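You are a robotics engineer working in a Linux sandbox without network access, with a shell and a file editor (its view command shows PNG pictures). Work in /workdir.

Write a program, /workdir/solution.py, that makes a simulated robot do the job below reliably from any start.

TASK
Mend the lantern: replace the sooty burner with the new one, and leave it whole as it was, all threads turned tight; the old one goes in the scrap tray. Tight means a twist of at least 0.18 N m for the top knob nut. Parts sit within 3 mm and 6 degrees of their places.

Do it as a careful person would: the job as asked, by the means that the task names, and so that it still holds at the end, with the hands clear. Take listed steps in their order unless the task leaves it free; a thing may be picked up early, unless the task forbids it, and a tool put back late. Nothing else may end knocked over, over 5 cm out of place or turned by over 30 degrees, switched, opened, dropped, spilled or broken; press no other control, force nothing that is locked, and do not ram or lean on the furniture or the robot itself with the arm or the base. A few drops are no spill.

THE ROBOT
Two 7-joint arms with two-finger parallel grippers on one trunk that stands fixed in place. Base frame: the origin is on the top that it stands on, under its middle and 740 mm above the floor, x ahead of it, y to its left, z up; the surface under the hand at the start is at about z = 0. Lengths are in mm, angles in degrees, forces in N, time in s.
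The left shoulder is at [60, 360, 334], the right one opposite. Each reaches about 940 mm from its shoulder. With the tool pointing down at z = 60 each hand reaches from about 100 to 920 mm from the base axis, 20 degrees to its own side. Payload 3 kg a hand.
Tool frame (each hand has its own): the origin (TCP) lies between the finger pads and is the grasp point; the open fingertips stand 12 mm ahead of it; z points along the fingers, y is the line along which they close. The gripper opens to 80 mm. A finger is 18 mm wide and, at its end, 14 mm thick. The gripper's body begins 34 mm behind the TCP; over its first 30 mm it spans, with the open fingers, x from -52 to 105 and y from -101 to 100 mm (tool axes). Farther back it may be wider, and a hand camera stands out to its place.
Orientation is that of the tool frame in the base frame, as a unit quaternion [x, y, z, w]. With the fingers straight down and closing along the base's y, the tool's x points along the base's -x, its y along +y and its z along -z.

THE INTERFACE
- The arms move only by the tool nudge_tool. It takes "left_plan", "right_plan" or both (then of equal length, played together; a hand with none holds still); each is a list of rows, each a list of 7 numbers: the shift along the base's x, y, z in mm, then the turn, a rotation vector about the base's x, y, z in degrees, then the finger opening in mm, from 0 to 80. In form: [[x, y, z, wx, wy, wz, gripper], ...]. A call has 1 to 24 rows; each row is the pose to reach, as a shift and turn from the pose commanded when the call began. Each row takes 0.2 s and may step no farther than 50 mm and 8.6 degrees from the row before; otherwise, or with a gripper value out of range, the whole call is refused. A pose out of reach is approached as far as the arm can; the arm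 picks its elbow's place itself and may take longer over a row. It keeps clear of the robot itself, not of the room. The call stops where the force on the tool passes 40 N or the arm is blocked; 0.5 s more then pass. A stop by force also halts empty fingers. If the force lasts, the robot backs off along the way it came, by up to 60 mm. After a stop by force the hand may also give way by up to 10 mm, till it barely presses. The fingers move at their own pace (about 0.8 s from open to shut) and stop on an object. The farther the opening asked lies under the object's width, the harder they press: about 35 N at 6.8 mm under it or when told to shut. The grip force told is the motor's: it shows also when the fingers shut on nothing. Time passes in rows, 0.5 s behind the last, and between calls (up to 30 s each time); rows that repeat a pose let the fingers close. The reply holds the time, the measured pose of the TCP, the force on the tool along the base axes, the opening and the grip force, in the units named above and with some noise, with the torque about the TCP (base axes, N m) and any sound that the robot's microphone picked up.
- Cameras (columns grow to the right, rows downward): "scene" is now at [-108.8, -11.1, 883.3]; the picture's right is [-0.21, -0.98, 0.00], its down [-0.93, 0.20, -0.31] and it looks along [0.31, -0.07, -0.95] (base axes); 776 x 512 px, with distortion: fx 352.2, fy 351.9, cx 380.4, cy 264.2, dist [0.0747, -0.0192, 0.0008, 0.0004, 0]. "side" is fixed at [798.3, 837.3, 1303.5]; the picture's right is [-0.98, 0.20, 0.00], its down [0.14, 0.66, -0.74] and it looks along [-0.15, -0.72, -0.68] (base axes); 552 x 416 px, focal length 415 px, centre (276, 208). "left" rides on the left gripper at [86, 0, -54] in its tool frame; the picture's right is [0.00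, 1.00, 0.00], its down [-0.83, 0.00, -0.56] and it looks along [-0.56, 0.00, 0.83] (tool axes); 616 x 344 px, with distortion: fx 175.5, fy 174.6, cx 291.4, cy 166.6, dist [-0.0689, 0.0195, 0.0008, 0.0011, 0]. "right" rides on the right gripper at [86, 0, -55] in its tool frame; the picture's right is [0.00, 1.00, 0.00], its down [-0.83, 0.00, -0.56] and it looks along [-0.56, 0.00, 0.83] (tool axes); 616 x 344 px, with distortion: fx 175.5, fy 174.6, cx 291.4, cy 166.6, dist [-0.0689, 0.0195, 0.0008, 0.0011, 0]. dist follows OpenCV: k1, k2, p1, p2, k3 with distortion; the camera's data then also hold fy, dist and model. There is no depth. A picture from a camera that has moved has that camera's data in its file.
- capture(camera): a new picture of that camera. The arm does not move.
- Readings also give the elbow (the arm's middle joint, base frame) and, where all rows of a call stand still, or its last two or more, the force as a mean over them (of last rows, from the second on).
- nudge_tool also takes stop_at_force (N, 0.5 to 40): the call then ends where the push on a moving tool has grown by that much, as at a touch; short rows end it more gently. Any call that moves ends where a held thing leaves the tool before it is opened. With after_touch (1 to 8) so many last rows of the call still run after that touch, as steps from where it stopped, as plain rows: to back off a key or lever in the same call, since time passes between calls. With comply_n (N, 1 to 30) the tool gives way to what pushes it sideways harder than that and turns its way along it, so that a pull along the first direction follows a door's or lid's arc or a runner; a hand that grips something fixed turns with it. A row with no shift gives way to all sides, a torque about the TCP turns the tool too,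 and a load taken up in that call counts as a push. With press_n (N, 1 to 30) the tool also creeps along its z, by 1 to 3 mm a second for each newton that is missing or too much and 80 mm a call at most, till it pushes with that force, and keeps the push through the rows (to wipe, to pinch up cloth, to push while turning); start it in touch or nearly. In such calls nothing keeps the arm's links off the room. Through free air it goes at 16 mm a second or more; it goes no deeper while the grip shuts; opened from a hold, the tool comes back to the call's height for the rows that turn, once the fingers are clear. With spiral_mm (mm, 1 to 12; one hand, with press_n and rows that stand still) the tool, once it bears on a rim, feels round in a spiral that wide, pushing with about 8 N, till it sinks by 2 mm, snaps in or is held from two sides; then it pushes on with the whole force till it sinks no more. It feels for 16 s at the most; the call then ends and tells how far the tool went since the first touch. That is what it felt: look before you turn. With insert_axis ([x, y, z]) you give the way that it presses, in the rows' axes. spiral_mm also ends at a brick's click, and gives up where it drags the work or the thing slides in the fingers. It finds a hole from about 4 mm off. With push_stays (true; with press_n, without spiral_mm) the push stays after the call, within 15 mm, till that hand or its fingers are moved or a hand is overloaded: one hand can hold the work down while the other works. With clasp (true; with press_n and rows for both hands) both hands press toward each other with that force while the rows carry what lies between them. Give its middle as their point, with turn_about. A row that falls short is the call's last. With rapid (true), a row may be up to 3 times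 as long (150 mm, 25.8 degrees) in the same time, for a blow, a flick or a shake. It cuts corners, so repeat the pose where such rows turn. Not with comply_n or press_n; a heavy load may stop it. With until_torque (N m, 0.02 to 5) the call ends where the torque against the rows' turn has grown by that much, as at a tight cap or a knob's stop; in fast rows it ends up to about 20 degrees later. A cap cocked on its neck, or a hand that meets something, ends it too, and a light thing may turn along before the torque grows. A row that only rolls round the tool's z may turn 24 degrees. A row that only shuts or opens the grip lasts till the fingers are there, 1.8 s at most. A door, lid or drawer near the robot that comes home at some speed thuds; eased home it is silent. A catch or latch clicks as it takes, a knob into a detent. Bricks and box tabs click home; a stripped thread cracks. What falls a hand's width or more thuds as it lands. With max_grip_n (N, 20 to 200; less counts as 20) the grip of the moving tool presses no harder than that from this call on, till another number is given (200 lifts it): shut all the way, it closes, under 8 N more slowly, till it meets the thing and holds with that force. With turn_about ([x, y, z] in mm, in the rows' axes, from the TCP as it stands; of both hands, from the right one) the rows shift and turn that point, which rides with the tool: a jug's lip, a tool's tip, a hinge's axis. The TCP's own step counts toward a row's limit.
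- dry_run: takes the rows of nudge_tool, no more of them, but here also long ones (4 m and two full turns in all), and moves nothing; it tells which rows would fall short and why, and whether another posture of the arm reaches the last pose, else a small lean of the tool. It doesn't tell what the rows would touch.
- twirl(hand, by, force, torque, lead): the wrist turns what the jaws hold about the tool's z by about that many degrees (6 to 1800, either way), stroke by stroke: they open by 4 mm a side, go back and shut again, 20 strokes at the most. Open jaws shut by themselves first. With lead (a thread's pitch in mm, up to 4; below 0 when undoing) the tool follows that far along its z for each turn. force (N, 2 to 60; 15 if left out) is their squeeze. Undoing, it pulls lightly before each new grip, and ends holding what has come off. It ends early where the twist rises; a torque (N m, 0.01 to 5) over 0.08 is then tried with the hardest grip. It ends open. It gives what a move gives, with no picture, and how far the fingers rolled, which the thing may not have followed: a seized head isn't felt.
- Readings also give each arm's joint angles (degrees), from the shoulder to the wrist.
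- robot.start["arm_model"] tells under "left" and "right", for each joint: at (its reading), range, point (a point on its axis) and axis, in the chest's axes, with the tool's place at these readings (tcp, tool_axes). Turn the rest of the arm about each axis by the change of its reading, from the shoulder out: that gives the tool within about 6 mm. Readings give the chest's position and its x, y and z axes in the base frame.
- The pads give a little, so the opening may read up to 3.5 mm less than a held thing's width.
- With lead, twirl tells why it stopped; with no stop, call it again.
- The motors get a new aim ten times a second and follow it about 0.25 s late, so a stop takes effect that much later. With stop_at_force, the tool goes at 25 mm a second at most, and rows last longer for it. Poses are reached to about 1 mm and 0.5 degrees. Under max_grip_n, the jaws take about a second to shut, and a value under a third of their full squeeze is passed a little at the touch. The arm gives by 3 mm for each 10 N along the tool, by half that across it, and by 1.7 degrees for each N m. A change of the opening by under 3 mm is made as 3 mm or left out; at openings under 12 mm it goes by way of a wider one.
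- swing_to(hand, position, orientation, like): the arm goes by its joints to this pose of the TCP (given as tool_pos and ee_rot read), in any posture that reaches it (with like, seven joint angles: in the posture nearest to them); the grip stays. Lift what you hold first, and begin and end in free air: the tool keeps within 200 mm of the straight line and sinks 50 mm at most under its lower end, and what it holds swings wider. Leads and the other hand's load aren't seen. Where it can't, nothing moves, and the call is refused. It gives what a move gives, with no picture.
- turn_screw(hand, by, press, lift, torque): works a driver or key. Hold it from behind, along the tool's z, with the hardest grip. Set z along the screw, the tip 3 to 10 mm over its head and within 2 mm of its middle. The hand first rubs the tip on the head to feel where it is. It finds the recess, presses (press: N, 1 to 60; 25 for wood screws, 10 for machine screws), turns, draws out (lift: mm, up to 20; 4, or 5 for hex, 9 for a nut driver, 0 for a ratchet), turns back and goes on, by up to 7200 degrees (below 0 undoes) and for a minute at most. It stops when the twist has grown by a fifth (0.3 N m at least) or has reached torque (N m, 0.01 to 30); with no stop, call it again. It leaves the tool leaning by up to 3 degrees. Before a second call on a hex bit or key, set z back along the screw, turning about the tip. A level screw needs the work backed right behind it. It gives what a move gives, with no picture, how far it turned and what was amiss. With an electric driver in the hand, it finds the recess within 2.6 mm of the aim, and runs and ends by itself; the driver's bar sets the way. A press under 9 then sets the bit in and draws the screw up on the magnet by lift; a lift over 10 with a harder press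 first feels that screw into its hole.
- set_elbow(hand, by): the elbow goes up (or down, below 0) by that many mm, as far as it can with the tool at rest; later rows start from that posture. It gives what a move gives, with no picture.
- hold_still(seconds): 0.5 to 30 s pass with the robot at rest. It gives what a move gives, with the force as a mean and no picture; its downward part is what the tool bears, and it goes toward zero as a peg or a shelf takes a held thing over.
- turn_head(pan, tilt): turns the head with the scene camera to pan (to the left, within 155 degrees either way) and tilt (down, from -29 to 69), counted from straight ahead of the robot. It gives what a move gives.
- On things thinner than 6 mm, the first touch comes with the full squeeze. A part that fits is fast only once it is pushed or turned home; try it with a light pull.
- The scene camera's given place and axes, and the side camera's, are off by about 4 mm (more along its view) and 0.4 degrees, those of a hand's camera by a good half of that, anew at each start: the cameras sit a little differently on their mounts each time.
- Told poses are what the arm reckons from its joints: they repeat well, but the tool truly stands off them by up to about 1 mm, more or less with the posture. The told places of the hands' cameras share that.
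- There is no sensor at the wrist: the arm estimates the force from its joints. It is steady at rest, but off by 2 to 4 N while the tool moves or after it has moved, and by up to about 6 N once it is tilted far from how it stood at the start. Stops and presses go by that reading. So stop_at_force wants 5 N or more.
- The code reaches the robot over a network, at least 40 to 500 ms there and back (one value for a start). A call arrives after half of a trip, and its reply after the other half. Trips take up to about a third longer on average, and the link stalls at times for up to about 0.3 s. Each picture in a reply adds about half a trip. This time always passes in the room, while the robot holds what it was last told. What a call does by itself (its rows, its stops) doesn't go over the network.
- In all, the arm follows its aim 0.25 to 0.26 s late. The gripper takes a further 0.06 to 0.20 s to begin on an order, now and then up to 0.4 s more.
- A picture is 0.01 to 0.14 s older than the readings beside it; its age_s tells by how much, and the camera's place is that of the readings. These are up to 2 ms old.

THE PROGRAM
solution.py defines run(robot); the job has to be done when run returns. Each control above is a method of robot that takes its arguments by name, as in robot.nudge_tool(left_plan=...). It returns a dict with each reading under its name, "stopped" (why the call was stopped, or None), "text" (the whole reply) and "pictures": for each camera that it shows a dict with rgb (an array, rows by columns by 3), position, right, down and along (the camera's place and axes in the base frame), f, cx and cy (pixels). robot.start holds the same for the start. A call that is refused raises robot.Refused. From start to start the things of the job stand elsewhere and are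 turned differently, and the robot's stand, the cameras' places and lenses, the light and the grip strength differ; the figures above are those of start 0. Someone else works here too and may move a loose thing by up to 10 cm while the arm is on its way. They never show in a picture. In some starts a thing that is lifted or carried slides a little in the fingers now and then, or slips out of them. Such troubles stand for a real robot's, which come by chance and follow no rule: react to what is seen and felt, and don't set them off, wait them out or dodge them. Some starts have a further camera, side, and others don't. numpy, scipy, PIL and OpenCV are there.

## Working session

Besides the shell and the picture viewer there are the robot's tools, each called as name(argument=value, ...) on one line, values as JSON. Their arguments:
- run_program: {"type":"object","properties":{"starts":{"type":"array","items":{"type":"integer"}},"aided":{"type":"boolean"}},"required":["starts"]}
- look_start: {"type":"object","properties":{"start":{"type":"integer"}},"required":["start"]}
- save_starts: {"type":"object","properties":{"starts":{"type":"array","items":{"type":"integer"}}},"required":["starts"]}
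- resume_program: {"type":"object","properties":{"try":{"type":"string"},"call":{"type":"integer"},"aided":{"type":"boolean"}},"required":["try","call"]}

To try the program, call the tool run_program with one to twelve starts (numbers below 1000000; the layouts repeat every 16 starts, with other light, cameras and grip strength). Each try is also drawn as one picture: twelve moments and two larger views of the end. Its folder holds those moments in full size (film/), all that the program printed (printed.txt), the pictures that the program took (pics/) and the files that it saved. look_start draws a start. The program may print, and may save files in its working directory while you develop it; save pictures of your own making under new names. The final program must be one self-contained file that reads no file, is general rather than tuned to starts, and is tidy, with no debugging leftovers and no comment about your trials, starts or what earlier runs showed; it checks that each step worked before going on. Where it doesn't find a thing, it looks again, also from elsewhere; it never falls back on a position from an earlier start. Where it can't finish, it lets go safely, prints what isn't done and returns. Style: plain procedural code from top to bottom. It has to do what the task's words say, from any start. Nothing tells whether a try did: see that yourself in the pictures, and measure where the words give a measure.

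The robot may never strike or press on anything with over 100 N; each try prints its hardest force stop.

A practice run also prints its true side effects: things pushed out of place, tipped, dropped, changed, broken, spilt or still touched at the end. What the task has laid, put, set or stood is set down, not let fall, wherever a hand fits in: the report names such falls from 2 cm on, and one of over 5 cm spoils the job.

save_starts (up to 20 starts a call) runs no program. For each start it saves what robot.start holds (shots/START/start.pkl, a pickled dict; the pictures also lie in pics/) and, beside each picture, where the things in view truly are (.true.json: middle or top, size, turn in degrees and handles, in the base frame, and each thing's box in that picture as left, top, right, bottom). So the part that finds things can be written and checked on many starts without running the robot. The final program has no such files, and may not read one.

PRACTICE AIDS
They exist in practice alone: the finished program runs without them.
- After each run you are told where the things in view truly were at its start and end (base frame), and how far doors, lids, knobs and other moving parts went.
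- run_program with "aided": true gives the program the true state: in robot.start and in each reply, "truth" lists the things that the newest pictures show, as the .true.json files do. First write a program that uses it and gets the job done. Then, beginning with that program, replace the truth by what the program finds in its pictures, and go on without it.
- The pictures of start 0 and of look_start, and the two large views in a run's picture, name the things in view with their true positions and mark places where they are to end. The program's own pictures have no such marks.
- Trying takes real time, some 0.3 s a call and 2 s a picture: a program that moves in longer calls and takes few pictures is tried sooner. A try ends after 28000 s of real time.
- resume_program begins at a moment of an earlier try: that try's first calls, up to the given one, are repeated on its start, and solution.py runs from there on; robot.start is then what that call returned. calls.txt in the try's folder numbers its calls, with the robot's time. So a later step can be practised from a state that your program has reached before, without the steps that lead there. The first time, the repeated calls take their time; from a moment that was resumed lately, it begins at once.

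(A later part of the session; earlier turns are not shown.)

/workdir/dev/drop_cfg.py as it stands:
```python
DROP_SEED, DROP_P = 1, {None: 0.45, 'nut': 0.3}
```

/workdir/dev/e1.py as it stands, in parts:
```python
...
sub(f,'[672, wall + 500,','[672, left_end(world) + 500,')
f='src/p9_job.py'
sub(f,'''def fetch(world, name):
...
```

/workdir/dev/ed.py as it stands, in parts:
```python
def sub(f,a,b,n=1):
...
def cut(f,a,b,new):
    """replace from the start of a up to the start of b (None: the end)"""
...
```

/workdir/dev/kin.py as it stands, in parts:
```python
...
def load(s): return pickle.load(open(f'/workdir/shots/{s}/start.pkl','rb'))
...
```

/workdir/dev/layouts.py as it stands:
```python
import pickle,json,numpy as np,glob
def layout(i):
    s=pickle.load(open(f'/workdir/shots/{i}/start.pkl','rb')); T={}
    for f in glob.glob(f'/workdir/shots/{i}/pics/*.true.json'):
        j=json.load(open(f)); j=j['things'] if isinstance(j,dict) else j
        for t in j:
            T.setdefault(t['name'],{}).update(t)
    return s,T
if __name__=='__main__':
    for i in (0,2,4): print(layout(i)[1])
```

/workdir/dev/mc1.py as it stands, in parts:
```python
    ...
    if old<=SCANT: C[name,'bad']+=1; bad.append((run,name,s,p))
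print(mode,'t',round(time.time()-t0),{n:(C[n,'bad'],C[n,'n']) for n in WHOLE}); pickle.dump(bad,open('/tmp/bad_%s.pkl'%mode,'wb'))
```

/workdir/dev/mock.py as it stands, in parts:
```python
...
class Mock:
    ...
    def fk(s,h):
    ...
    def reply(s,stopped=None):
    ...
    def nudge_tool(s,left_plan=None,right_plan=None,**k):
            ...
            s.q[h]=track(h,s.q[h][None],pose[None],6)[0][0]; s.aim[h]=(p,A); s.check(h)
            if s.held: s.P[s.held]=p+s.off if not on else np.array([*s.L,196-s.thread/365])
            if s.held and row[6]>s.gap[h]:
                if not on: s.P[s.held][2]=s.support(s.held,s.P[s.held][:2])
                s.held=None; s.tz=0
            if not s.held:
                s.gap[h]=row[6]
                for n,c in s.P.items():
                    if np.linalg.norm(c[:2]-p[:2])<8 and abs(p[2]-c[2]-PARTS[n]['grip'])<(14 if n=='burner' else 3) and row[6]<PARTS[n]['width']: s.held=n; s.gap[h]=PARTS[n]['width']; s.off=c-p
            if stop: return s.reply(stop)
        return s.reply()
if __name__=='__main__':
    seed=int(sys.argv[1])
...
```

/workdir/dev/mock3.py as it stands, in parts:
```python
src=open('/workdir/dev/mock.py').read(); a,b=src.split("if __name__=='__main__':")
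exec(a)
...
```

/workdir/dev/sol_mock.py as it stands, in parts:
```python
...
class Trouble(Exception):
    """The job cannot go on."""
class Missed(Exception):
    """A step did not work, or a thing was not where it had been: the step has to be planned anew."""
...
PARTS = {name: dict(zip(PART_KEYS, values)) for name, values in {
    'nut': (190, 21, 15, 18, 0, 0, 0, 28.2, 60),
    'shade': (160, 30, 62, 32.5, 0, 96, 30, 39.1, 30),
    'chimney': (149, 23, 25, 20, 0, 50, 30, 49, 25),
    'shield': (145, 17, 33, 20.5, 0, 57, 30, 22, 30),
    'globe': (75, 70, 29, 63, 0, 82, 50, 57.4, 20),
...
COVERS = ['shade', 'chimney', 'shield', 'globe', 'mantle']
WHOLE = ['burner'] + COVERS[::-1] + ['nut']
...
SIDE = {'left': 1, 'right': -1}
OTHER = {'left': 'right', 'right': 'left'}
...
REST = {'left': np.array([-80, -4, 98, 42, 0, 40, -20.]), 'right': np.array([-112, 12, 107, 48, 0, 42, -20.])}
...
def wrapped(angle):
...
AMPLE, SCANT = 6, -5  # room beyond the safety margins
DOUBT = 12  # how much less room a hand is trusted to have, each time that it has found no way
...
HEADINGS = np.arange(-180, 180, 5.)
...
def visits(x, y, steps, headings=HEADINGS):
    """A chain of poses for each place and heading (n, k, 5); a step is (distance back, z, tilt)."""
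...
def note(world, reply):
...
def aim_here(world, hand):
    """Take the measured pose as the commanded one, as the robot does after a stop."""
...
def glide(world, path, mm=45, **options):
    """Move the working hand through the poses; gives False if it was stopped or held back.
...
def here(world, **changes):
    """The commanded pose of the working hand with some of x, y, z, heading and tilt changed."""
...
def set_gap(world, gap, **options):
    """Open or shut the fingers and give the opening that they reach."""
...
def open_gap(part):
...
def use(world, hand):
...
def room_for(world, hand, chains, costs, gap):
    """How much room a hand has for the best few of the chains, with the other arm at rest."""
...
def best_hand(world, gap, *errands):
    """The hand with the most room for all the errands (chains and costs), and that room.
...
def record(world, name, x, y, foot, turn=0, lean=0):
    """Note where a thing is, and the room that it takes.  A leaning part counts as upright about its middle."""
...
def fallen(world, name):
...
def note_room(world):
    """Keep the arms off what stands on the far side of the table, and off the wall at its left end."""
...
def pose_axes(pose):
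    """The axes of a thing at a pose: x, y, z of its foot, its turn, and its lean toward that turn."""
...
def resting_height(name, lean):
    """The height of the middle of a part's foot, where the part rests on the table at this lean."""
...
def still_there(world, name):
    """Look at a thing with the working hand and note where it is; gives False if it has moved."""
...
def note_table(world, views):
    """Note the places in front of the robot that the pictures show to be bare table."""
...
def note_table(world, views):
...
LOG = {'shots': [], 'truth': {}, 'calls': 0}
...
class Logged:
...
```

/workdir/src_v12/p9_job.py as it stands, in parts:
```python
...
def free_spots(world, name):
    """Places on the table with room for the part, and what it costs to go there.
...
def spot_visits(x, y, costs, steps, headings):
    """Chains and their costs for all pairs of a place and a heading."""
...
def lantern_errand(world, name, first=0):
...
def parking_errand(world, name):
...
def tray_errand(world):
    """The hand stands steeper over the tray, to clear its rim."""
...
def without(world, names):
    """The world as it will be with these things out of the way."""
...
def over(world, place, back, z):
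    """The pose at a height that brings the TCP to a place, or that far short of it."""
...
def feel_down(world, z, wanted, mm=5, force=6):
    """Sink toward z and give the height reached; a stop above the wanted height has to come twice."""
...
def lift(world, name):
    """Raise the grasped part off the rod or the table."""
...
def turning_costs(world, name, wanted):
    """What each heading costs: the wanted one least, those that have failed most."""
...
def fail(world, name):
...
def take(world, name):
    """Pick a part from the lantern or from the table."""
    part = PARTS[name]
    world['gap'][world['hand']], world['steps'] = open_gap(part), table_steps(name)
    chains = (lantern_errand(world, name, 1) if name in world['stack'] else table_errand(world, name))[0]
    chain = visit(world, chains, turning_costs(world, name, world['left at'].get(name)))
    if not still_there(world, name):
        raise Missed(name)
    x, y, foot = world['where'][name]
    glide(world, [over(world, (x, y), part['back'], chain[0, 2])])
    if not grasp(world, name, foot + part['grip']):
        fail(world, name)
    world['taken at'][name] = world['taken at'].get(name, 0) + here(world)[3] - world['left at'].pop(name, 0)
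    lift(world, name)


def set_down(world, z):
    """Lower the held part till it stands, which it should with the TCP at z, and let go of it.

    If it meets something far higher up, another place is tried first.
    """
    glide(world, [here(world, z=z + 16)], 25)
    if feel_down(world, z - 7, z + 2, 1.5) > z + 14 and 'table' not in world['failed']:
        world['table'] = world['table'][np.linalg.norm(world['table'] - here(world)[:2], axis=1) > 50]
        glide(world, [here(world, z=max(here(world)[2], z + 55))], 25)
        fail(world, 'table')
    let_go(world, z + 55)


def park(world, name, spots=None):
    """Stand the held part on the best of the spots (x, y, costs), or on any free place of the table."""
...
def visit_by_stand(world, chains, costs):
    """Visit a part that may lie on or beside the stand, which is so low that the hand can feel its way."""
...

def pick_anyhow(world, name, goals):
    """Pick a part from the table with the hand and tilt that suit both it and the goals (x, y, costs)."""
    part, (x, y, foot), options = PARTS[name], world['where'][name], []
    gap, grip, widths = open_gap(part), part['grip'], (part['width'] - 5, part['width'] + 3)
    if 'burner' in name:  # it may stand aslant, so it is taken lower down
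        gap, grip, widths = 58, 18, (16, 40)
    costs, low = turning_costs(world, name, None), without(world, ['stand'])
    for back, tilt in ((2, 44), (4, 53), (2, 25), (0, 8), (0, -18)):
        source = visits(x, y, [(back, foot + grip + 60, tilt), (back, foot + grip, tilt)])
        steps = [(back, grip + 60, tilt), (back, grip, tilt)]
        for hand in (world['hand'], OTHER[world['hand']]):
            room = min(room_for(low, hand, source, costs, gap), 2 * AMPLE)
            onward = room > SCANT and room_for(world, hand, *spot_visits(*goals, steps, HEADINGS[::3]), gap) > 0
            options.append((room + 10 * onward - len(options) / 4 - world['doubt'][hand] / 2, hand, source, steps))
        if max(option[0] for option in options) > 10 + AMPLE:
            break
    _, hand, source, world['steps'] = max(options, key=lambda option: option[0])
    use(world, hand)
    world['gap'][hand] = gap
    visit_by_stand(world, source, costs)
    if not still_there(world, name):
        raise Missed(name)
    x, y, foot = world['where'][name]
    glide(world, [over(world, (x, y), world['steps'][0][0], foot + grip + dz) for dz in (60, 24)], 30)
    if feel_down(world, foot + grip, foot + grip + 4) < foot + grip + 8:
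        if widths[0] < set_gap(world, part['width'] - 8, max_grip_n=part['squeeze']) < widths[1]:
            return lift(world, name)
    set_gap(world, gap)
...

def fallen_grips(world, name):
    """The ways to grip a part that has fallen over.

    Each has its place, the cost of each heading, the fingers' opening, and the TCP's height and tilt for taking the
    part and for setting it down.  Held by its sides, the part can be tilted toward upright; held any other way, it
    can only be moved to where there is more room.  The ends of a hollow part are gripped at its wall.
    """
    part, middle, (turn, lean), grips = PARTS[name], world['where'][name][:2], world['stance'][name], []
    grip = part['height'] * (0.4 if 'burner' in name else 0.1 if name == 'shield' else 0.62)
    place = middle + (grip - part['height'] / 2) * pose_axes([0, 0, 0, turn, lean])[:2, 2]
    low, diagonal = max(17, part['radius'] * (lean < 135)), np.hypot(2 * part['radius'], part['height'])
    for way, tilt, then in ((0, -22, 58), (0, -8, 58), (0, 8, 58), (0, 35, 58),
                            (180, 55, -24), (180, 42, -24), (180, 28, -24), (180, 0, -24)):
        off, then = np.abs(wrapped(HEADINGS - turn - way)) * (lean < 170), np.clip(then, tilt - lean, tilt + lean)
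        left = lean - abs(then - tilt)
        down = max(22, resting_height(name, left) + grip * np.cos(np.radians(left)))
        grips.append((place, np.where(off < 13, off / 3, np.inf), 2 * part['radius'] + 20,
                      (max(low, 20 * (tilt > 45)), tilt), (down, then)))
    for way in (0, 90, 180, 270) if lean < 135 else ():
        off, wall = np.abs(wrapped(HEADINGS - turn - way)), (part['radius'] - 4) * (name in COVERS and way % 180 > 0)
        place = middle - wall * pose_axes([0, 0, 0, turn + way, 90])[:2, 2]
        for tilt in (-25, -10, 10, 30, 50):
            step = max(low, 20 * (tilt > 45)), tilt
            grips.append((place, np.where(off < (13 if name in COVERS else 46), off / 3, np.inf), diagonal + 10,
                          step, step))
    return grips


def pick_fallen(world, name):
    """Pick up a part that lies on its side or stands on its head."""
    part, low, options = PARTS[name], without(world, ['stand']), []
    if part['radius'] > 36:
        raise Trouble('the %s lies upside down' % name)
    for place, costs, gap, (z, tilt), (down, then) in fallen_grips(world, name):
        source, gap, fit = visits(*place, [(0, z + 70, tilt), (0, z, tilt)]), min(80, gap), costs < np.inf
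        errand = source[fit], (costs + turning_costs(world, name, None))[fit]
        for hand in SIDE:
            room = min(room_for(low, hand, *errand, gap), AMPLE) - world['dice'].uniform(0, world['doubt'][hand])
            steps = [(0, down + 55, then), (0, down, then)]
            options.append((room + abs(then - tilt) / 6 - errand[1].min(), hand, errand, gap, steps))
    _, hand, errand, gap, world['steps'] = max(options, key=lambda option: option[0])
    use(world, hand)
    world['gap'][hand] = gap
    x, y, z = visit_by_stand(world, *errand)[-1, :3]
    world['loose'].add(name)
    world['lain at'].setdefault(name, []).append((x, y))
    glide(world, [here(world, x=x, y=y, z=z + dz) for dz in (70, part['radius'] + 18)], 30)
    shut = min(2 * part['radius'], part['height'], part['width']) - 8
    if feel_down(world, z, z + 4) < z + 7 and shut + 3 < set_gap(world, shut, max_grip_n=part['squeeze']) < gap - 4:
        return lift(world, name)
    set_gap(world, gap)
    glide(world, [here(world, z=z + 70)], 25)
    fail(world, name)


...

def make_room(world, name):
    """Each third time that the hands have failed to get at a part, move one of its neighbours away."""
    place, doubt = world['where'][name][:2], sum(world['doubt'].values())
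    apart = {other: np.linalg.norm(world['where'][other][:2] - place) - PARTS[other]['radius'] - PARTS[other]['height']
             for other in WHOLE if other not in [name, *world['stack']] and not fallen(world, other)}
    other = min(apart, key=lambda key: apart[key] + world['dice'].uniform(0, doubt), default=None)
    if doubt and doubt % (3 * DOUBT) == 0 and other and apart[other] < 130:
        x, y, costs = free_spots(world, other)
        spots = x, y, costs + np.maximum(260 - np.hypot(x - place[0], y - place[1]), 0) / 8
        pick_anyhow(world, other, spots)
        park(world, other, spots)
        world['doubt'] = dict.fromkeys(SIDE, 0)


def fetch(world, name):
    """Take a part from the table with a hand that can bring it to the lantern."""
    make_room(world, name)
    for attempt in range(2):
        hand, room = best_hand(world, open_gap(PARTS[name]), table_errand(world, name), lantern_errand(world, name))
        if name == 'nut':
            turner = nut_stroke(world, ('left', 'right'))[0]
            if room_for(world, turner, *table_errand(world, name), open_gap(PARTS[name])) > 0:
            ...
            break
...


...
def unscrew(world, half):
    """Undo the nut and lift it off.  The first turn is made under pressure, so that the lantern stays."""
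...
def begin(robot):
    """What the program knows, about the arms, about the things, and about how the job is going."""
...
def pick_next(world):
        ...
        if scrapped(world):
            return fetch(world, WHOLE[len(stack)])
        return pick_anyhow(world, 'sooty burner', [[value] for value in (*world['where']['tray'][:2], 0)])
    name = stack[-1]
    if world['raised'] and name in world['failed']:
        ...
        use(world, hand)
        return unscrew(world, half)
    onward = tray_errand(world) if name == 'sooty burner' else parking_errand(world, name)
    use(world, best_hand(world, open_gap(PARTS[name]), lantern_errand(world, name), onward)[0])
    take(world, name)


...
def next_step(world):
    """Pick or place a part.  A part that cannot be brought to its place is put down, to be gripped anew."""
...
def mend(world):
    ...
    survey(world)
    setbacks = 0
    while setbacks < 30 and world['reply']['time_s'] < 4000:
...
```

```bash
cd /workdir; sed -n 1,42p src/p7_match.py | cut -c1-170; cat dev/topple.py dev/top_cfg.py | cut -c1-240; cat dev/ed.py
```

```text
# ---------------------------------------------------------------- how the things look

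# Round things as profiles from the foot up and inward: radius, height, and how clearly that corner shows as a rim.
PROFILES = {
    'nut': [(3, 0.1, 1), (8.4, 0.1, 0.5), (8.4, 8, 0), (13.85, 9.1, 1), (13.85, 20, 0.25), (12.7, 20.85, 1)],
    'shade': [(62.2, 2.5, 1), (19.5, 15, 1), (19.5, 30, 1), (3.5, 30, 1)],
    'chimney': [(21.5, 1, 1), (25, 1, 0.5), (24.5, 23, 1), (3.2, 23, 1)],
    'shield': [(33, 3, 1), (11.2, 6, 0), (11.2, 17, 0.5), (3.5, 17, 1)],
    'globe': [(26.3, 0, 0.7), (28.75, 0, 0.3), (28.75, 70, 1)],
    'mantle': [(10, 0, 0.5), (14, 6, 0.5), (14, 30, 1), (10, 36, 0.5), (3.5, 36, 1)],
    'burner': [(3.3, 0, 1), (16.5, 0, 0.5), (16.5, 14, 1), (11.2, 14, 0), (11.2, 23.5, 0.5), (3.3, 24, 1)],
    'lantern': [(48, 0, 0), (55.2, 30, 1), (48, 50, 0), (33, 68, 0), (35, 81, 1), (30, 81, 1), (30, 75, 0),
                (3, 75, 0), (3, ROD_TOP, 0.5)]}
PROFILES['sooty burner'] = PROFILES['burner']
# Colours as ranges of blueness, redness and brightness, counted from the wood's.
BRASS, BLUE = ((-3, -0.3), (-0.4, 0.45), (-1.5, 2)), ((0.42, 2), (-2, -0.38), (-1.5, 1))
CREAM, WHITE = ((0.1, 0.4), (-0.4, -0.12), (0, 1.2)), ((0.2, 0.5), (-0.45, -0.17), (0.15, 1.5))
METAL, SOOT = ((0.12, 0.55), (-0.55, 0.05), (-1.3, 2)), ((0.1, 0.55), (-0.55, -0.1), (-2.5, -0.35))
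WOOD, GREY = ((-0.2, 0.25), (-0.2, 0.2), (-0.9, 0.6)), ((0.2, 0.7), (-0.7, -0.17), (-1.5, 0.15))
YELLOW = ((-0.1, 0.25), (-0.35, -0.1), (0.1, 1.2))
# Rings on their upper faces: radius, height, colour.
FACES = {
    'nut': [(4, 21, BRASS), (10, 21, BRASS)],
    'shade': [(38, 9, CREAM), (54, 4, CREAM), (15, 30, BLUE)],
    'chimney': [(10, 23, METAL), (20, 23, METAL)],
    'shield': [(18, 5, METAL), (28, 4, METAL)],
    'globe': [(15, 0, WOOD)],
    'mantle': [(7.5, 36, WHITE)],
    'burner': [(7.5, 24, BRASS), (13, 14, BRASS)],
    'sooty burner': [(7.5, 24, SOOT), (13, 14, SOOT)],
    'lantern': [(49, 48, BLUE)]}
# The colours that give the silhouette of a part that may have fallen over.
MASKS = {'nut': ((-3, -0.5), *BRASS[1:]), 'burner': ((-3, -0.5), *BRASS[1:]), 'mantle': WHITE, 'chimney': METAL,
         'sooty burner': ((0.17, 0.34), (-0.32, -0.1), SOOT[2])}
# Flat things by the corners of a face, and its colour.
PANELS = {
    'tray': ([(-69, -54, 30), (69, -54, 30), (69, 54, 30), (-69, 54, 30)], GREY),
    'stand': ([(-50, -50, 9), (50, -50, 9), (50, 50, 9), (-50, 50, 9)], YELLOW),
    'leaflet': ([(-210, -97, 2), (210, -97, 2), (210, 55, 265), (-210, 55, 265)], WHITE)}


def ring(radius, z, count):

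# ================================================================ development only: topple each part once
TOP = {'done': set(), 'rng': None, 'tries': {}}
_park, _place, _pf = park, place_held, pick_fallen
def topple(world, name):
    rng = TOP['rng'] = TOP['rng'] or np.random.default_rng(int(abs(world['where']['lantern'][0]) * 1000) + TOP_SEED)
    TOP['done'].add(name); part = PARTS[name]; back, z, tilt = world['steps'][-1]
    other = 58 if tilt < 15 else -27; low = rng.uniform(40, 95) + (name == 'globe') * 25
    x, y, c = free_spots(world, name); c = c + rng.uniform(0, 2, len(c))
    chain = visit(world, *spot_visits(x, y, c, [(0, low + 60, tilt), (0, low + 50, other), (0, low, other)], HEADINGS[::3])); glide(world, chain[1:])
    print('DROP', name); world['held'] = None; set_gap(world, open_gap(part)); place = here(world)[:2]
    glide(world, [here(world, z=low + 60), here(world, z=TRAVEL_HEIGHT)], 25)
    LOG['op'] = 'view ' + name; look(world, world['hand']); look(world, 'scene')
    p = true_place(name)
    if p is not None and p[2] > -40 and TOP_VIEWS:
        for t in (-22, 55, 12):
            try: visit(world, visits(p[0], p[1], [(0, 90, t)]), rng.uniform(0, 9, len(HEADINGS))); look(world, world['hand'])
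            except Blocked: pass
        glide(world, [here(world, z=TRAVEL_HEIGHT)], 25)
    raise Dropped(name)
def park(world, name, spots=None):
    if name not in TOP['done'] and name in TOP_NAMES: return topple(world, name)
    return _park(world, name, spots)
def place_held(world):
    if world['held'] == 'sooty burner' and 'sooty burner' not in TOP['done']: return topple(world, 'sooty burner')
    return _place(world)
def mend(world):
    survey(world); last, n = None, 0
    for k in range(70):
        if scrapped(world) and not TOP_ALL or world['stack'] == WHOLE and world['twist'] >= TIGHT: return
        try: next_step(world)
        except (Missed, Trouble) as e:
            bad = [p for p in TOP['done'] if p != world['held'] and p not in world['stack'] and (p not in world['blocks'] or world['stance'][p][1] > 45)]
            for p in bad:
                TOP['tries'][p] = TOP['tries'].get(p, 0) + 1
                if isinstance(e, Trouble) or TOP['tries'][p] > 5:
                    print('SETBACK GIVEUP', p, e); t = LOG['truth'].get(TRUE_NAMES[p], ([900, 900], 0))[0]; record(world, p, t[0], t[1], 0)
                    world['doubt'] = dict.fromkeys(SIDE, 0); world['prepared'] |= p == 'burner'
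                    if p == 'sooty burner': return
            if isinstance(e, Trouble) and not bad: raise
TOP_SEED, TOP_VIEWS, TOP_ALL = 4, False, False
TOP_NAMES = ('nut', 'chimney', 'shield', 'globe', 'mantle', 'burner')
def sub(f,a,b,n=1):
    f='/workdir/'+f; s=open(f).read(); assert s.count(a)>=1,(f,a); open(f,'w').write(s.replace(a,b,n))
def cut(f,a,b,new):
    """replace from the start of a up to the start of b (None: the end)"""
    f='/workdir/'+f; s=open(f).read(); i=s.index(a); j=s.index(b,i+1) if b else len(s); open(f,'w').write(s[:i]+new+s[j:])
```

```bash
cd /workdir/dev; python3 - <<'P'
from ed import *
f='src/p9_job.py'
cut(f,"def pick_anyhow(","def fallen_grips(",'''def upright_grips(world, name, cramped):
    """The ways to grip a part on the table: chains, costs, the fingers' opening, and the steps to set it down.

    Where it is cramped, the fingers open less and take the part with their tips.
    """
    part, (x, y, foot), grips = PARTS[name], world['where'][name], []
    gap, grip, ways = open_gap(part), part['grip'], ((2, 44), (4, 53), (2, 25), (0, 8), (0, -18))
    if cramped:
        gap, grip, ways = part['width'] + 14, grip + 1, ((6, 35), (4, 16), (0, -5), (7, 48), (-4, -30), (7, 60))
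    elif 'burner' in name:  # it may stand aslant, so it is taken lower down
        gap, grip = 58, 18
    for back, tilt in ways:
        steps = [(back, max(grip, 26 * (tilt > 55)) + dz, tilt) for dz in (60, 0)]
        grips.append((visits(x, y, steps) + [0, 0, foot, 0, 0], turning_costs(world, name, None), gap, steps))
    return grips


def pick_anyhow(world, name, goals):
    """Pick a part from the table with the hand and tilt that suit both it and the goals (x, y, costs)."""
    part, low, options = PARTS[name], without(world, ['stand']), []
    for cramped in (False, True):
        for source, costs, gap, steps in upright_grips(world, name, cramped):
            for hand in (world['hand'], OTHER[world['hand']]):
                room = min(room_for(low, hand, source, costs, gap), 2 * AMPLE)
                onward = room > SCANT and room_for(world, hand, *spot_visits(*goals, steps, HEADINGS[::3]), gap) > 0
                room -= world['doubt'][hand] / 2
                options.append((room + 10 * onward - min(len(options), 12) / 4, room, hand, source, gap, steps))
            if max(option[0] for option in options) > 10 + AMPLE:
                break
        if max(option[1] for option in options) > 0 or world['stance'][name][1]:
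            break
    _, _, hand, source, gap, world['steps'] = max(options, key=lambda option: option[0])
    use(world, hand)
    world['gap'][hand] = gap
    visit_by_stand(world, source, costs)
    if not still_there(world, name):
        raise Missed(name)
    (x, y, foot), (back, grip, _) = world['where'][name], world['steps'][-1]
    glide(world, [over(world, (x, y), back, foot + grip + dz) for dz in (60, 24)], 30)
    if feel_down(world, foot + grip, foot + grip + 4) < foot + grip + 8:
        excess = set_gap(world, part['width'] - 8, max_grip_n=part['squeeze']) - part['width']
        if -4.5 < excess < (20 if 'burner' in name else 3):
            return lift(world, name)
    set_gap(world, gap)
    glide(world, [here(world, z=foot + grip + 60)], 25)
    fail(world, name)


''')
cut(f,"def fallen_grips(","    use(world, hand)\n    world['gap'][hand] = gap\n    x, y, z = visit_by_stand",'''def fallen_grip(place, costs, gap, taken, laid):
    """A way to grip, from the cost of each heading and the TCP's height and tilt for taking and for laying down."""
    (z, tilt), (down, then), fit = taken, laid, costs < np.inf
    source = visits(*place, [(0, z + 70, tilt), (0, z, tilt)])
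    return source[fit], costs[fit], min(80, gap), [(0, down + 55, then), (0, down, then)]


def fallen_grips(world, name):
    """The ways to grip a part that has fallen over, in the same form as for an upright one.

    Held by its sides, the part can be tilted toward upright; held any other way, it can only be moved to where there
    is more room.  The ends of a hollow part are gripped at its wall.
    """
    part, middle, (turn, lean), grips = PARTS[name], world['where'][name][:2], world['stance'][name], []
    grip = part['height'] * (0.4 if 'burner' in name else 0.1 if name == 'shield' else 0.62)
    place = middle + (grip - part['height'] / 2) * pose_axes([0, 0, 0, turn, lean])[:2, 2]
    low, diagonal = max(17, part['radius'] * (lean < 135)), np.hypot(2 * part['radius'], part['height'])
    costs = turning_costs(world, name, None)
    for way, tilt, then in ((0, -22, 58), (0, -8, 58), (0, 8, 58), (0, 35, 58),
                            (180, 55, -24), (180, 42, -24), (180, 28, -24), (180, 0, -24)):
        off, then = np.abs(wrapped(HEADINGS - turn - way)) * (lean < 170), np.clip(then, tilt - lean, tilt + lean)
        left = lean - abs(then - tilt)
        down = max(22, resting_height(name, left) + grip * np.cos(np.radians(left)))
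        grips.append(fallen_grip(place, costs + np.where(off < 13, off / 3, np.inf), 2 * part['radius'] + 20,
                                 (max(low, 20 * (tilt > 45)), tilt), (down, then)))
    for way in (0, 90, 180, 270) if lean < 135 else ():
        off, wall = np.abs(wrapped(HEADINGS - turn - way)), (part['radius'] - 4) * (name in COVERS and way % 180 > 0)
        place = middle - wall * pose_axes([0, 0, 0, turn + way, 90])[:2, 2]
        for tilt in (-25, -10, 10, 30, 50):
            step = max(low, 20 * (tilt > 45)), tilt
            grips.append(fallen_grip(place, costs + np.where(off < (13 if name in COVERS else 46), off / 3, np.inf),
                                     diagonal + 10, step, step))
    return grips


def pick_fallen(world, name):
    """Pick up a part that lies on its side or stands on its head."""
    part, low, options = PARTS[name], without(world, ['stand']), []
    if part['radius'] > 36:
        raise Trouble('the %s lies upside down' % name)
    for source, costs, gap, steps in fallen_grips(world, name):
        worth = abs(steps[0][2] - source[0, 0, 4]) / 6 - costs.min()
        for hand in SIDE:
            room = min(room_for(low, hand, source, costs, gap), AMPLE)
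            room -= world['dice'].uniform(0, min(world['doubt'][hand], 2 * DOUBT)) + 20 * (room < SCANT - 15)
            options.append((room + worth, hand, (source, costs), gap, steps))
    _, hand, errand, gap, world['steps'] = max(options, key=lambda option: option[0])
''')
cut(f,"def make_room(","def fetch(",'''def move_away(world, name, place):
    """Move a part from the table or from the lantern to a spot far from the place."""
    x, y, costs = free_spots(world, name)
    spots = x, y, costs + np.maximum(260 - np.hypot(x - place[0], y - place[1]), 0) / 8
    if name in world['stack']:
        take_off(world, name)
    else:
        pick_anyhow(world, name, spots)
    park(world, name, spots)


def hindrance(world, name):
    """The neighbour without which the hands have most room at a part, if any makes a difference."""
    grips = fallen_grips(world, name) if fallen(world, name) else upright_grips(world, name, True)
    errand = np.vstack([grip[0] for grip in grips]), np.hstack([grip[1] for grip in grips]), grips[0][2]
    rooms = {}
    for other in [None] + WHOLE:
        free = other not in world['stack'] or (other == world['stack'][-1] and other in COVERS)
        if free and other != name and not fallen(world, other):
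            rooms[other] = max(room_for(without(world, ['stand', other]), hand, *errand) for hand in SIDE)
    return max(rooms, key=lambda other: min(rooms[other], 2 * AMPLE) + 2 * (other is None))


def make_room(world, name):
    """Each third time that the hands have failed to get at a part, move a neighbour away.

    If that one has to go back on the lantern first, the part is moved clear of the lantern.
    """
    doubt = sum(world['doubt'].values())
    other = hindrance(world, name) if doubt and doubt % (3 * DOUBT) == 0 else None
    if other:
        on_lantern = other in world['stack']
        move_away(world, other, world['where'][name])
        world['doubt'] = dict.fromkeys(SIDE, 0)
        if on_lantern and not fallen(world, name):
            move_away(world, name, world['where']['lantern'])
            raise Missed(name)


''')
sub(f,'''def set_down(world, z):''','''def take_off(world, name):
    """Pick the lantern's top part with a hand that can also put it down."""
    onward = tray_errand(world) if name == 'sooty burner' else parking_errand(world, name)
    use(world, best_hand(world, open_gap(PARTS[name]), lantern_errand(world, name), onward)[0])
    take(world, name)


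def set_down(world, z):''')
sub(f,'''        return unscrew(world, half)
    onward = tray_errand(world) if name == 'sooty burner' else parking_errand(world, name)
    use(world, best_hand(world, open_gap(PARTS[name]), lantern_errand(world, name), onward)[0])
    take(world, name)
''','''        return unscrew(world, half)
    take_off(world, name)
''')
sub(f,'''            return fetch(world, WHOLE[len(stack)])
''','''            return fetch(world, WHOLE[len(stack)])
        make_room(world, 'sooty burner')
''')
P
cd ..; dev/build.sh aided dev/sol_mock.py; awk 'length>120' src/p*.py
```

```text
2249 dev/sol_mock.py
```

```bash
cd /workdir/dev; python3 - <<'P'
from ed import *
f='src/p9_job.py'
sub(f,"options.append((room + 10 * onward - min(len(options), 12) / 4, room, hand, source, gap, steps))","""score = room + 10 * onward - min(len(options), 12) / 4
                options.append((score, room, hand, (source, costs), gap, steps))""")
sub(f,"_, _, hand, source, gap, world['steps'] = max","_, _, hand, errand, gap, world['steps'] = max")
sub(f,"    visit_by_stand(world, source, costs)\n","    visit_by_stand(world, *errand)\n")
sub('dev/mock.py',"(14 if n=='burner' else 3)","(14 if n=='burner' or c[2]<20 else 3)")
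P
cd ..; dev/build.sh aided dev/sol_mock.py; cd dev; cat > mock4.py <<'P'
"""mock from the hard cases of mc1.py: mock4.py move|drop first step"""
exec(open('/workdir/dev/mock.py').read().split("if __name__=='__main__':")[0])
cases=pickle.load(open('/tmp/bad_%s.pkl'%sys.argv[1],'rb'))
for k in range(int(sys.argv[2]),len(cases),int(sys.argv[3])):
    run_,name,s,p=cases[k][:4]; m=Mock(int(run_.split('start')[1])%16,0); W=s['where']; m.L=W['lantern'][:2].copy()
    for n in PARTS: m.P[n]=np.array([*m.L,PARTS[n]['seat']],float) if n in s['stack'] else W[n].copy()
    m.P[name]=p.copy(); buf=io.StringIO(); t0=time.time(); n_set=0; why_=''
    LOG.update(shots=[],truth={},calls=0,op='',T={})
    with contextlib.redirect_stdout(buf):
        w=begin(Logged(m)); w['stack']=list(s['stack']); w['prepared']=True
        for n in W:
            if n not in w['stack']: record(w,n,*(m.P[n] if n in PARTS else W[n]),*s['stance'][n])
        w['taken at']=dict.fromkeys(PARTS,0); note_room(w); note_table(w,[])
        for h in SIDE: m.q[h]=REST[h].copy(); m.aim[h]=m.fk(h)
        m.t=30; note(w,m.reply()); [aim_here(w,h) for h in SIDE]
        while n_set<20 and name not in w['stack'] and LOG['calls']<900:
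            try: next_step(w)
            except Missed: n_set+=1
            except Trouble as e: why_=str(e); break
    txt=buf.getvalue(); open('/tmp/m4_%s%d.txt'%(sys.argv[1],k),'w').write(txt)
    print(k,run_[-3:],name,p[:2].round(),'OK' if name in w['stack'] else 'FAIL','setbacks',n_set,'worst',m.worst[:2],'parks',[l.split()[2] for l in txt.split('\n') if l.startswith('> park')],'cpu',round(time.time()-t0),why_,flush=True)
P
export OMP_NUM_THREADS=1; (timeout 1500 python3 mock4.py move 0 1 > /tmp/m.txt 2>&1; timeout 1500 python3 mock4.py drop 1 2 > /tmp/d1.txt 2>&1) & timeout 2500 python3 mock4.py drop 0 2 >/tmp/d.txt 2>&1; wait; cat /tmp/m.txt /tmp/d.txt /tmp/d1.txt | cut -c1-170
```

```text
2250 dev/sol_mock.py
0 516 shield [ 126. -224.] FAIL setbacks 20 worst (99, '') parks [] cpu 64 
1 522 globe [ 634. -195.] OK setbacks 0 worst (-2, 'leaflet6:-2') parks ['globe'] cpu 4 
2 653 burner [144.  43.] OK setbacks 3 worst (6, 'lantern8:6') parks ['globe'] cpu 15 
3 646 burner [  72. -105.] OK setbacks 0 worst (-5, 'mast8z90r27:-5') parks ['burner'] cpu 5 
4 522 globe [ 617. -190.] OK setbacks 0 worst (2, 'leaflet6:2') parks ['globe'] cpu 4 
5 522 mantle [ 83. -82.] FAIL setbacks 20 worst (99, '') parks [] cpu 57 
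6 522 globe [ 639. -208.] OK setbacks 0 worst (-1, 'room8:-1') parks ['globe'] cpu 4 
Traceback (most recent call last):
  File "/workdir/dev/mock4.py", line 17, in <module>
    try: next_step(w)
         ~~~~~~~~~^^^
  File "<string>", line 2238, in next_step
  File "<string>", line 2030, in next_step
  File "<string>", line 1991, in pick_next
  File "<string>", line 2230, in inspect
  File "<string>", line 2199, in g
  File "<string>", line 1254, in inspect
  File "<string>", line 1240, in close_views
  File "<string>", line 894, in with_mask
KeyError: 'tones'
0 630 burner [  89. -121.] OK setbacks 0 worst (4, 'mast8z90r27:4') parks ['burner'] cpu 6 
Traceback (most recent call last):
  File "/workdir/dev/mock4.py", line 17, in <module>
    try: next_step(w)
         ~~~~~~~~~^^^
  File "<string>", line 2238, in next_step
  File "<string>", line 2030, in next_step
  File "<string>", line 1991, in pick_next
  File "<string>", line 2230, in inspect
  File "<string>", line 2199, in g
  File "<string>", line 1254, in inspect
  File "<string>", line 1240, in close_views
  File "<string>", line 894, in with_mask
KeyError: 'tones'
1 613 burner [ 94. -77.] FAIL setbacks 20 worst (99, '') parks [] cpu 46 
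3 512 chimney [  15. -131.] OK setbacks 2 worst (-3, 'q4:-3') parks ['chimney'] cpu 47 
5 647 burner [116. -14.] FAIL setbacks 20 worst (99, '') parks [] cpu 57 
7 534 mantle [  33. -249.] FAIL setbacks 20 worst (99, '') parks [] cpu 46 
Traceback (most recent call last):
  File "/workdir/dev/mock4.py", line 17, in <module>
    try: next_step(w)
         ~~~~~~~~~^^^
  File "<string>", line 2238, in next_step
  File "<string>", line 2030, in next_step
  File "<string>", line 1991, in pick_next
  File "<string>", line 2230, in inspect
  File "<string>", line 2199, in g
  File "<string>", line 1254, in inspect
  File "<string>", line 1240, in close_views
  File "<string>", line 894, in with_mask
KeyError: 'tones'
```

```bash
cd /workdir/dev; sed -i "s/m.P\[name\]=p.copy();/m.P[name]=p.copy(); m.thread=0;/; s/except Trouble as e: why_=str(e); break/except (Trouble,KeyError) as e: why_=repr(e); break/; s/n_set<20/n_set<13/" mock4.py; export OMP_NUM_THREADS=1; python3 mock4.py move 7 100 & python3 mock4.py drop 2 100; wait; grep -E "^>|SETB" /tmp/m4_move7.txt | tr '\n' ' ' | cut -c1-900; echo; grep -B6 "find_loose" /tmp/m4_move7.txt | cut -c1-130 | head -12
```

```text
2 522 nut [ 183. -197.] OK setbacks 0 worst (6, 'shade8:6') parks ['nut'] cpu 8 
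7 615 nut [339. -32.] OK setbacks 0 worst (-4, 'leaflet8:-4') parks ['nut'] cpu 16 
> relay nut > pick_anyhow nut > rest left > park nut > rest right > take nut > screw_on 18 > seat_nut 18 
```

```bash
cd /workdir/dev; export OMP_NUM_THREADS=1; (timeout 1500 python3 mock4.py move 8 1 > /tmp/m.txt 2>&1; timeout 1500 python3 mock4.py drop 9 2 > /tmp/d1.txt 2>&1) & timeout 2500 python3 mock4.py drop 4 2 >/tmp/d.txt 2>&1; wait; cat /tmp/m.txt /tmp/d.txt /tmp/d1.txt | sed 's/setbacks //; s/worst //; s/parks //; s/cpu //' | cut -c1-130
```

```text
8 653 burner [133.   2.] OK 1 (-1, 'mantle8:-1') ['burner'] 8 
9 522 globe [ 640. -205.] OK 0 (-3, 'q5:-3') ['globe'] 4 
10 650 globe [ 655. -148.] OK 0 (-3, 'room8:-3') ['globe'] 5 
11 538 nut [ 177. -183.] OK 0 (-5, 'leaflet8:-5') ['nut'] 7 
12 628 nut [221. -67.] OK 0 (-5, 'leaflet8:-5') ['nut'] 10 
13 628 nut [219. -37.] OK 0 (0, 'leaflet8:-0') ['nut'] 10 
14 512 chimney [ 82. -95.] FAIL 13 (99, '') [] 29 
15 540 globe [205. 396.] FAIL 13 (99, '') [] 41 
16 518 burner [108. -53.] OK 0 (-4, 'lantern8:-4') ['burner'] 4 
17 542 mantle [92. 60.] OK 0 (1, 'mast8z90r27:1') ['mantle'] 6 
4 653 burner [163. 237.] OK 0 (-2, 'q4:-2') ['burner'] 5 
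6 615 mantle [124.  58.] FAIL 13 (99, '') [] 33 
8 630 mantle [ 76. -76.] FAIL 13 (99, '') [] 30 
10 544 burner [ 208. -103.] OK 0 (4, 'q4:4') ['burner'] 7 
12 640 nut [ 186. -194.] FAIL 13 (99, '') [] 50 
14 534 nut [ 161. -205.] OK 4 (1, 'lantern8:1') ['shade', 'nut'] 24 
16 543 burner [108. -99.] OK 0 (-4, 'lantern8:-4') ['burner'] 6 
18 612 nut [128. -62.] OK 4 (-1, 'q4:-1') ['shade', 'nut'] 30 
20 522 mantle [  49. -113.] OK 0 (-3, 'lantern8:-3') ['mantle'] 4 
22 519 nut [148. -14.] OK 4 (-4, 'lantern8:-4') ['shade', 'nut'] 24 
24 512 burner [   1. -120.] FAIL 13 (99, '') [] 83 
26 612 mantle [  92. -250.] FAIL 13 (99, '') [] 33 
28 640 nut [ 173. -174.] FAIL 13 (99, '') [] 51 
30 650 burner [  69. -109.] OK 0 (-4, 'mast8z90r27:-4') ['burner', 'burner'] 10 
32 522 burner [ 96. -76.] OK 0 (-5, 'mast8z90r27:-5') ['burner'] 8 
34 522 burner [ 155. -116.] OK 0 (3, 'shield8:3') ['burner'] 10 
36 612 chimney [111. -38.] FAIL 13 (99, '') [] 44 
38 516 nut [160. -80.] OK 4 (3, 'lantern8:3') ['shade', 'nut'] 31 
40 613 nut [152. -78.] OK 0 (-2, 'shade8:-2') ['nut'] 17 
42 640 nut [108. -93.] OK 4 (-3, 'lantern8:-3') ['shade', 'nut', 'nut'] 44 
9 540 nut [  44. -139.] OK 4 (-6, 'q2:-6') ['shade', 'nut'] 30 
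11 640 shield [100. -93.] OK 0 (-5, 'mast8z90r27:-5') ['shield'] 6 
13 538 burner [ 98. -75.] OK 0 (-3, 'mast8z90r27:-3') ['burner'] 7 
15 548 mantle [117. -30.] OK 3 (-1, 'mast8z90r27:-1') ['chimney', 'mantle'] 16 
17 541 burner [140. 223.] FAIL 13 (99, '') [] 36 
19 542 nut [ 214. -313.] OK 0 (-13, 'stand8:-13') ['nut'] 10 
21 628 chimney [ 134. -198.] OK 0 (-1, 'other8-2:-1') ['chimney'] 8 
23 516 nut [132. -66.] OK 4 (1, 'shield8:1') ['shade', 'nut'] 30 
25 612 nut [ 168. -121.] OK 5 (-4, 'shield8:-4') ['shade', 'nut', 'nut', 'nut', 'nut'] 69 
27 538 burner [119.  -7.] OK 0 (-5, 'mantle8:-5') ['burner'] 7 
29 518 burner [   8. -215.] OK 0 (-5, 'lantern8:-5') ['burner'] 8 
31 615 nut [281. 143.] FAIL 13 (99, '') [] 80 
33 522 burner [  45. -120.] OK 0 (-5, 'mast5z229r22:-5') ['burner', 'burner'] 14 
35 519 mantle [ 414. -246.] OK 3 (-1, 'leaflet8:-1') ['globe', 'mantle'] 20 
37 517 mantle [ 86. -73.] FAIL 13 (99, '') [] 32 
39 628 burner [213. 237.] OK 0 (-3, 'other8-2:-3') ['burner', 'burner'] 13 
41 538 burner [  55. -101.] FAIL 13 (99, '') [] 33 
```

```bash
cd /workdir; for f in runs/0{3[0-9],4[0-4]}_start*/log.txt; do if grep -q "^DROP" $f; then continue; fi; if grep -q "> find_loose" $f; then echo -n "$(echo $f | cut -d/ -f2 | sed s/_start/:/) "; awk '/^> (park|thread|scrap|take|seat_nut|pick_|unscrew)/{op=$2} /^> find_loose/{printf "[%s %s] ", op,$3} /INSPECT/{printf "T%s ", $(NF-1)} /^(Stopped|The l)/{printf "%s", substr($0,1,45)}' $f; echo; fi; done 2>/dev/null | cut -c1-190; grep -E "INSPECT|SETBACK" runs/044_start662/log.txt | sed 's/err.*T/T/' | tr -s ' ' | tr '\n' ';' | cut -c1-1200
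```

```text
030:0 [scrap sooty] The lantern is mended.
030:1 [scrap sooty] The lantern is mended.
030:10 [take mantle] [scrap sooty] The lantern is mended.
030:13 [scrap sooty] The lantern is mended.
030:15 [scrap sooty] The lantern is mended.
030:2 [scrap sooty] The lantern is mended.
033:9 [pick_anyhow burner] T90 Stopped: row 1 steps farther than a row can; 
034:101 [take shield] T0 The lantern is mended.
035:208 [park chimney] T0 Stopped: there were too many setbacks
035:212 [take globe] [thread burner] T90 Stopped: there were too many setbacks
035:214 [scrap sooty] The lantern is mended.
035:222 T0 [thread chimney] T0 [take chimney] T0 The lantern is mended.
036:208 [pick_anyhow burner] TNone T90 T0 [take globe] [thread shade] T160 Stopped: the shade lies upside down
036:212 [park burner] T0 [park mantle] T90 T90 T90 [park mantle] Stopped: there were too many setbacks
036:326 [thread shield] T0 The lantern is mended.
036:331 [thread globe] T90 Stopped: there were too many setbacks
036:333 [pick_anyhow burner] T34 The lantern is mended.
039:514 [take globe] [thread globe] T0 [take shield] T0 [take shade] T0 The lantern is mended.
039:515 [take burner] T0 The lantern is mended.
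039:516 [take chimney] [take globe] [take sooty] The lantern is mended.
039:519 [take globe] The lantern is mended.
039:523 [unscrew nut] [thread burner] T0 The lantern is mended.
040:525 [take globe] [park mantle] T90 T90 T180 The lantern is mended.
040:526 [seat_nut nut] TNone T55 [park nut] T180 [seat_nut nut] Stopped: the nut is nowhere to be seen
040:531 [thread shield] T0 The lantern is mended.
040:534 [take chimney] [thread shield] T0 Stopped: the lantern is nowhere to be seen
041:541 [thread chimney] T180 T90 T0 [thread shade] T0 [seat_nut nut] T180 T90 T0 The lantern is mended.
043:612 [park burner] T180 T90 T0 [park burner] T180 T90 T0 [thread burner] T119 T0 [take burner] T0 The lantern is mended.
043:613 [take shade] T0 The lantern is mended.
043:624 [take burner] T0 The lantern is mended.
043:630 [thread globe] T0 [take shield] T0 The lantern is mended.
044:630 [park nut] Stopped: the nut is nowhere to be seen
044:640 [take chimney] The lantern is mended.
044:646 [take globe] [thread mantle] T180 [park globe] T90 Stopped: there were too many setbacks
044:662 [park chimney] TNone T180 T90 TNone T90 [park chimney] T180 T90 TNone TNone T90 TNone T90 T0 The lantern is mended.
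SETBACK Dropped('chimney'); INSPECT chimney [188.2 180.3 0. ] [0. 0.] T None None;SETBACK Missed('rod');SETBACK Missed('rod');SETBACK Missed('rod');SETBACK Missed('rod');SETBACK Missed('chimney'); INSPECT chimney [164.8 -56.6 0. ] [ 0. 180.] T 180 -113.0; INSPECT chimney [197.9 80.1 13.5] [285. 90.] T 90 15.0; INSPECT chimney [180.1 19.6 0. ] [ 0. 180.] T None None; INSPECT chimney [264.6 54.7 13.5] [49. 90.] T 90 -45.0;SETBACK Dropped('chimney'); INSPECT chimney [127.3 31.9 0. ] [ 0. 180.] T 180 166.0;SETBACK Missed('chimney'); INSPECT chimney [ 240.3 -201.3 13.5] [133. 90.] T 90 43.0; INSPECT chimney [120.9 121. 0. ] [ 0. 180.] T None None;SETBACK Missed('chimney');SETBACK Missed('chimney'); INSPECT chimney [116.9 209.1 0. ] [ 0. 180.] T None None; INSPECT chimney [229.7 -8.6 13.5] [118.8 90. ] T 90 -150.0; INSPECT chimney [ 63. 160.6 0. ] [ 0. 180.] T None None; INSPECT chimney [197.4 83.3 13.5] [225.2 90. ] T 90 136.0; INSPECT chimney [ 58.8 100.6 0. ] [0. 0.] T 0 153.0;
```

```bash
cd /workdir/dev; export OMP_NUM_THREADS=1; python3 mock.py 3 0 1 2 3 4 5 6 7 > /tmp/a.txt 2>&1 & python3 mock.py 3 8 9 10 11 12 13 14 15 > /tmp/b.txt 2>&1; wait; cat /tmp/a.txt /tmp/b.txt | cut -c1-150; for i in $(seq 0 15); do echo -n "$i:$(grep -c ' g34.1 ' /tmp/mock$i.txt) "; done
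```

```text
0 t 1215 calls 765 swings 65 rests 6 worst (-6, 'stand8:-6', 19) setbacks 0 twist 2208 cpu 44 [] 
1 t 721 calls 413 swings 19 rests 4 worst (-8, 'self8-2:-8', 22) setbacks 0 twist 2208 cpu 28 [] 
2 t 921 calls 528 swings 51 rests 4 worst (-4, 'self8-2:-4', 23) setbacks 0 twist 2210 cpu 45 [] 
3 t 764 calls 433 swings 32 rests 4 worst (-3, 'stand8:-3', 20) setbacks 0 twist 2208 cpu 37 [] 
4 t 798 calls 434 swings 33 rests 6 worst (-2, 'q4:-2', 216) setbacks 0 twist 2208 cpu 34 [] 
5 t 851 calls 458 swings 53 rests 6 worst (1, 'q4:1', 126) setbacks 0 twist 2208 cpu 40 [] 
6 t 1105 calls 713 swings 27 rests 6 worst (3, 'other8-1:3', 711) setbacks 0 twist 2208 cpu 31 [] 
7 t 773 calls 433 swings 31 rests 7 worst (0, 'q4:0', 212) setbacks 0 twist 2208 cpu 38 [] 
8 t 758 calls 427 swings 24 rests 4 worst (-3, 'stand8:-3', 24) setbacks 0 twist 2208 cpu 40 [] 
9 t 753 calls 428 swings 28 rests 4 worst (6, 'room4:6', 219) setbacks 0 twist 2208 cpu 32 [] 
10 t 1155 calls 753 swings 36 rests 6 worst (-7, 'self8-2:-7', 22) setbacks 0 twist 2208 cpu 34 ['Stopped: the lantern stands against the robot', 'Not
11 t 729 calls 418 swings 16 rests 3 worst (-2, 'self8-2:-2', 14) setbacks 0 twist 2208 cpu 31 [] 
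12 t 749 calls 425 swings 29 rests 6 worst (2, 'room4:2', 361) setbacks 0 twist 2208 cpu 38 [] 
13 t 771 calls 427 swings 33 rests 7 worst (2, 'q4:2', 303) setbacks 0 twist 2208 cpu 36 [] 
14 t 830 calls 457 swings 47 rests 6 worst (2, 'lantern8:2', 162) setbacks 0 twist 2208 cpu 39 [] 
15 t 816 calls 454 swings 48 rests 4 worst (-5, 'stand8:-5', 19) setbacks 0 twist 2208 cpu 42 [] 
0:0 1:0 2:0 3:0 4:0 5:0 6:0 7:0 8:0 9:0 10:0 11:0 12:0 13:0 14:0 15:0 
```

```bash
cd /workdir/dev; python3 -c "
from layouts import layout
for i in range(16): print(i, layout(i)[1]['hire lantern tank']['centre'][:2], end='; ')"; cat > cramp.py <<'P'

# ================================================================ development only: exercise the cramped grips
CR = {'done': set()}
_grips, _fetch, _hind = upright_grips, fetch, hindrance
def upright_grips(world, name, cramped):
    if 'way' not in CR: return _grips(world, name, cramped)
    G = _grips(world, name, True)
    for k in range(6):
        g = G[(CR['way'] + k) % 6]
        if max(room_for(world, h, *g[:3]) for h in SIDE) > -3: break
    print('CRAMPED', name, g[3][-1]); return [g]
def hindrance(world, name): return CR.pop('hind', None) or _hind(world, name)
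def fetch(world, name):
    L = world['where']['lantern']; free = min(np.hypot(L[0] - x, L[1] - y) for x, y in PLAIN) > 9
    if free and name not in CR['done']:
        CR['done'].add(name); CR['way'] = int(L[0] // 10 + L[1] // 10) + WHOLE.index(name)
        try:
            if name == 'nut' and CR['way'] % 2:
                CR['hind'] = 'shade'; world['doubt']['left'] = 3 * DOUBT; make_room(world, name)
            else:
                spots = free_spots(world, name); pick_anyhow(world, name, spots); park(world, name, spots)
        finally: del CR['way']
    _fetch(world, name)
P
grep -h -m1 "SIGHT scene lantern" ../runs/044_start615/log.txt ../runs/044_start646/log.txt ../runs/044_start630/log.txt
```

```text
0 [92.0, -191.0]; 1 [164.0, -171.0]; 2 [127.0, -193.0]; 3 [105.0, -157.0]; 4 [83.0, -134.0]; 5 [81.0, -149.0]; 6 [82.0, -199.0]; 7 [204.0, 44.0]; 8 [21.0, -146.0]; 9 [159.0, -174.0]; 10 [87.0, -199.0]; 11 [137.0, -22.0]; 12 [139.0, -105.0]; 13 [129.0, 128.0]; 14 [108.0, -140.0]; 15 [27.0, -142.0];     SIGHT scene lantern reach 400  ok 0.78 [202.8  48.8   0. ] [0. 0.] err [-1.8  4.1  0. ] T 0
    SIGHT scene lantern reach 400  ok 0.81 [  81.3 -196.4    0. ] [0. 0.] err [-0.7  1.6  0. ] T 0
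    SIGHT scene lantern reach 400  ok 0.80 [  81.6 -204.4    0. ] [0. 0.] err [-0.5 -6.4  0. ] T 0
```

```bash
cd /workdir; echo "PLAIN = [(204, 44), (82, -199)]" >> dev/cramp.py; dev/build.sh logged; cat dev/cramp.py >> solution.py; python3 -m py_compile solution.py
```

```text
2219 solution.py
```

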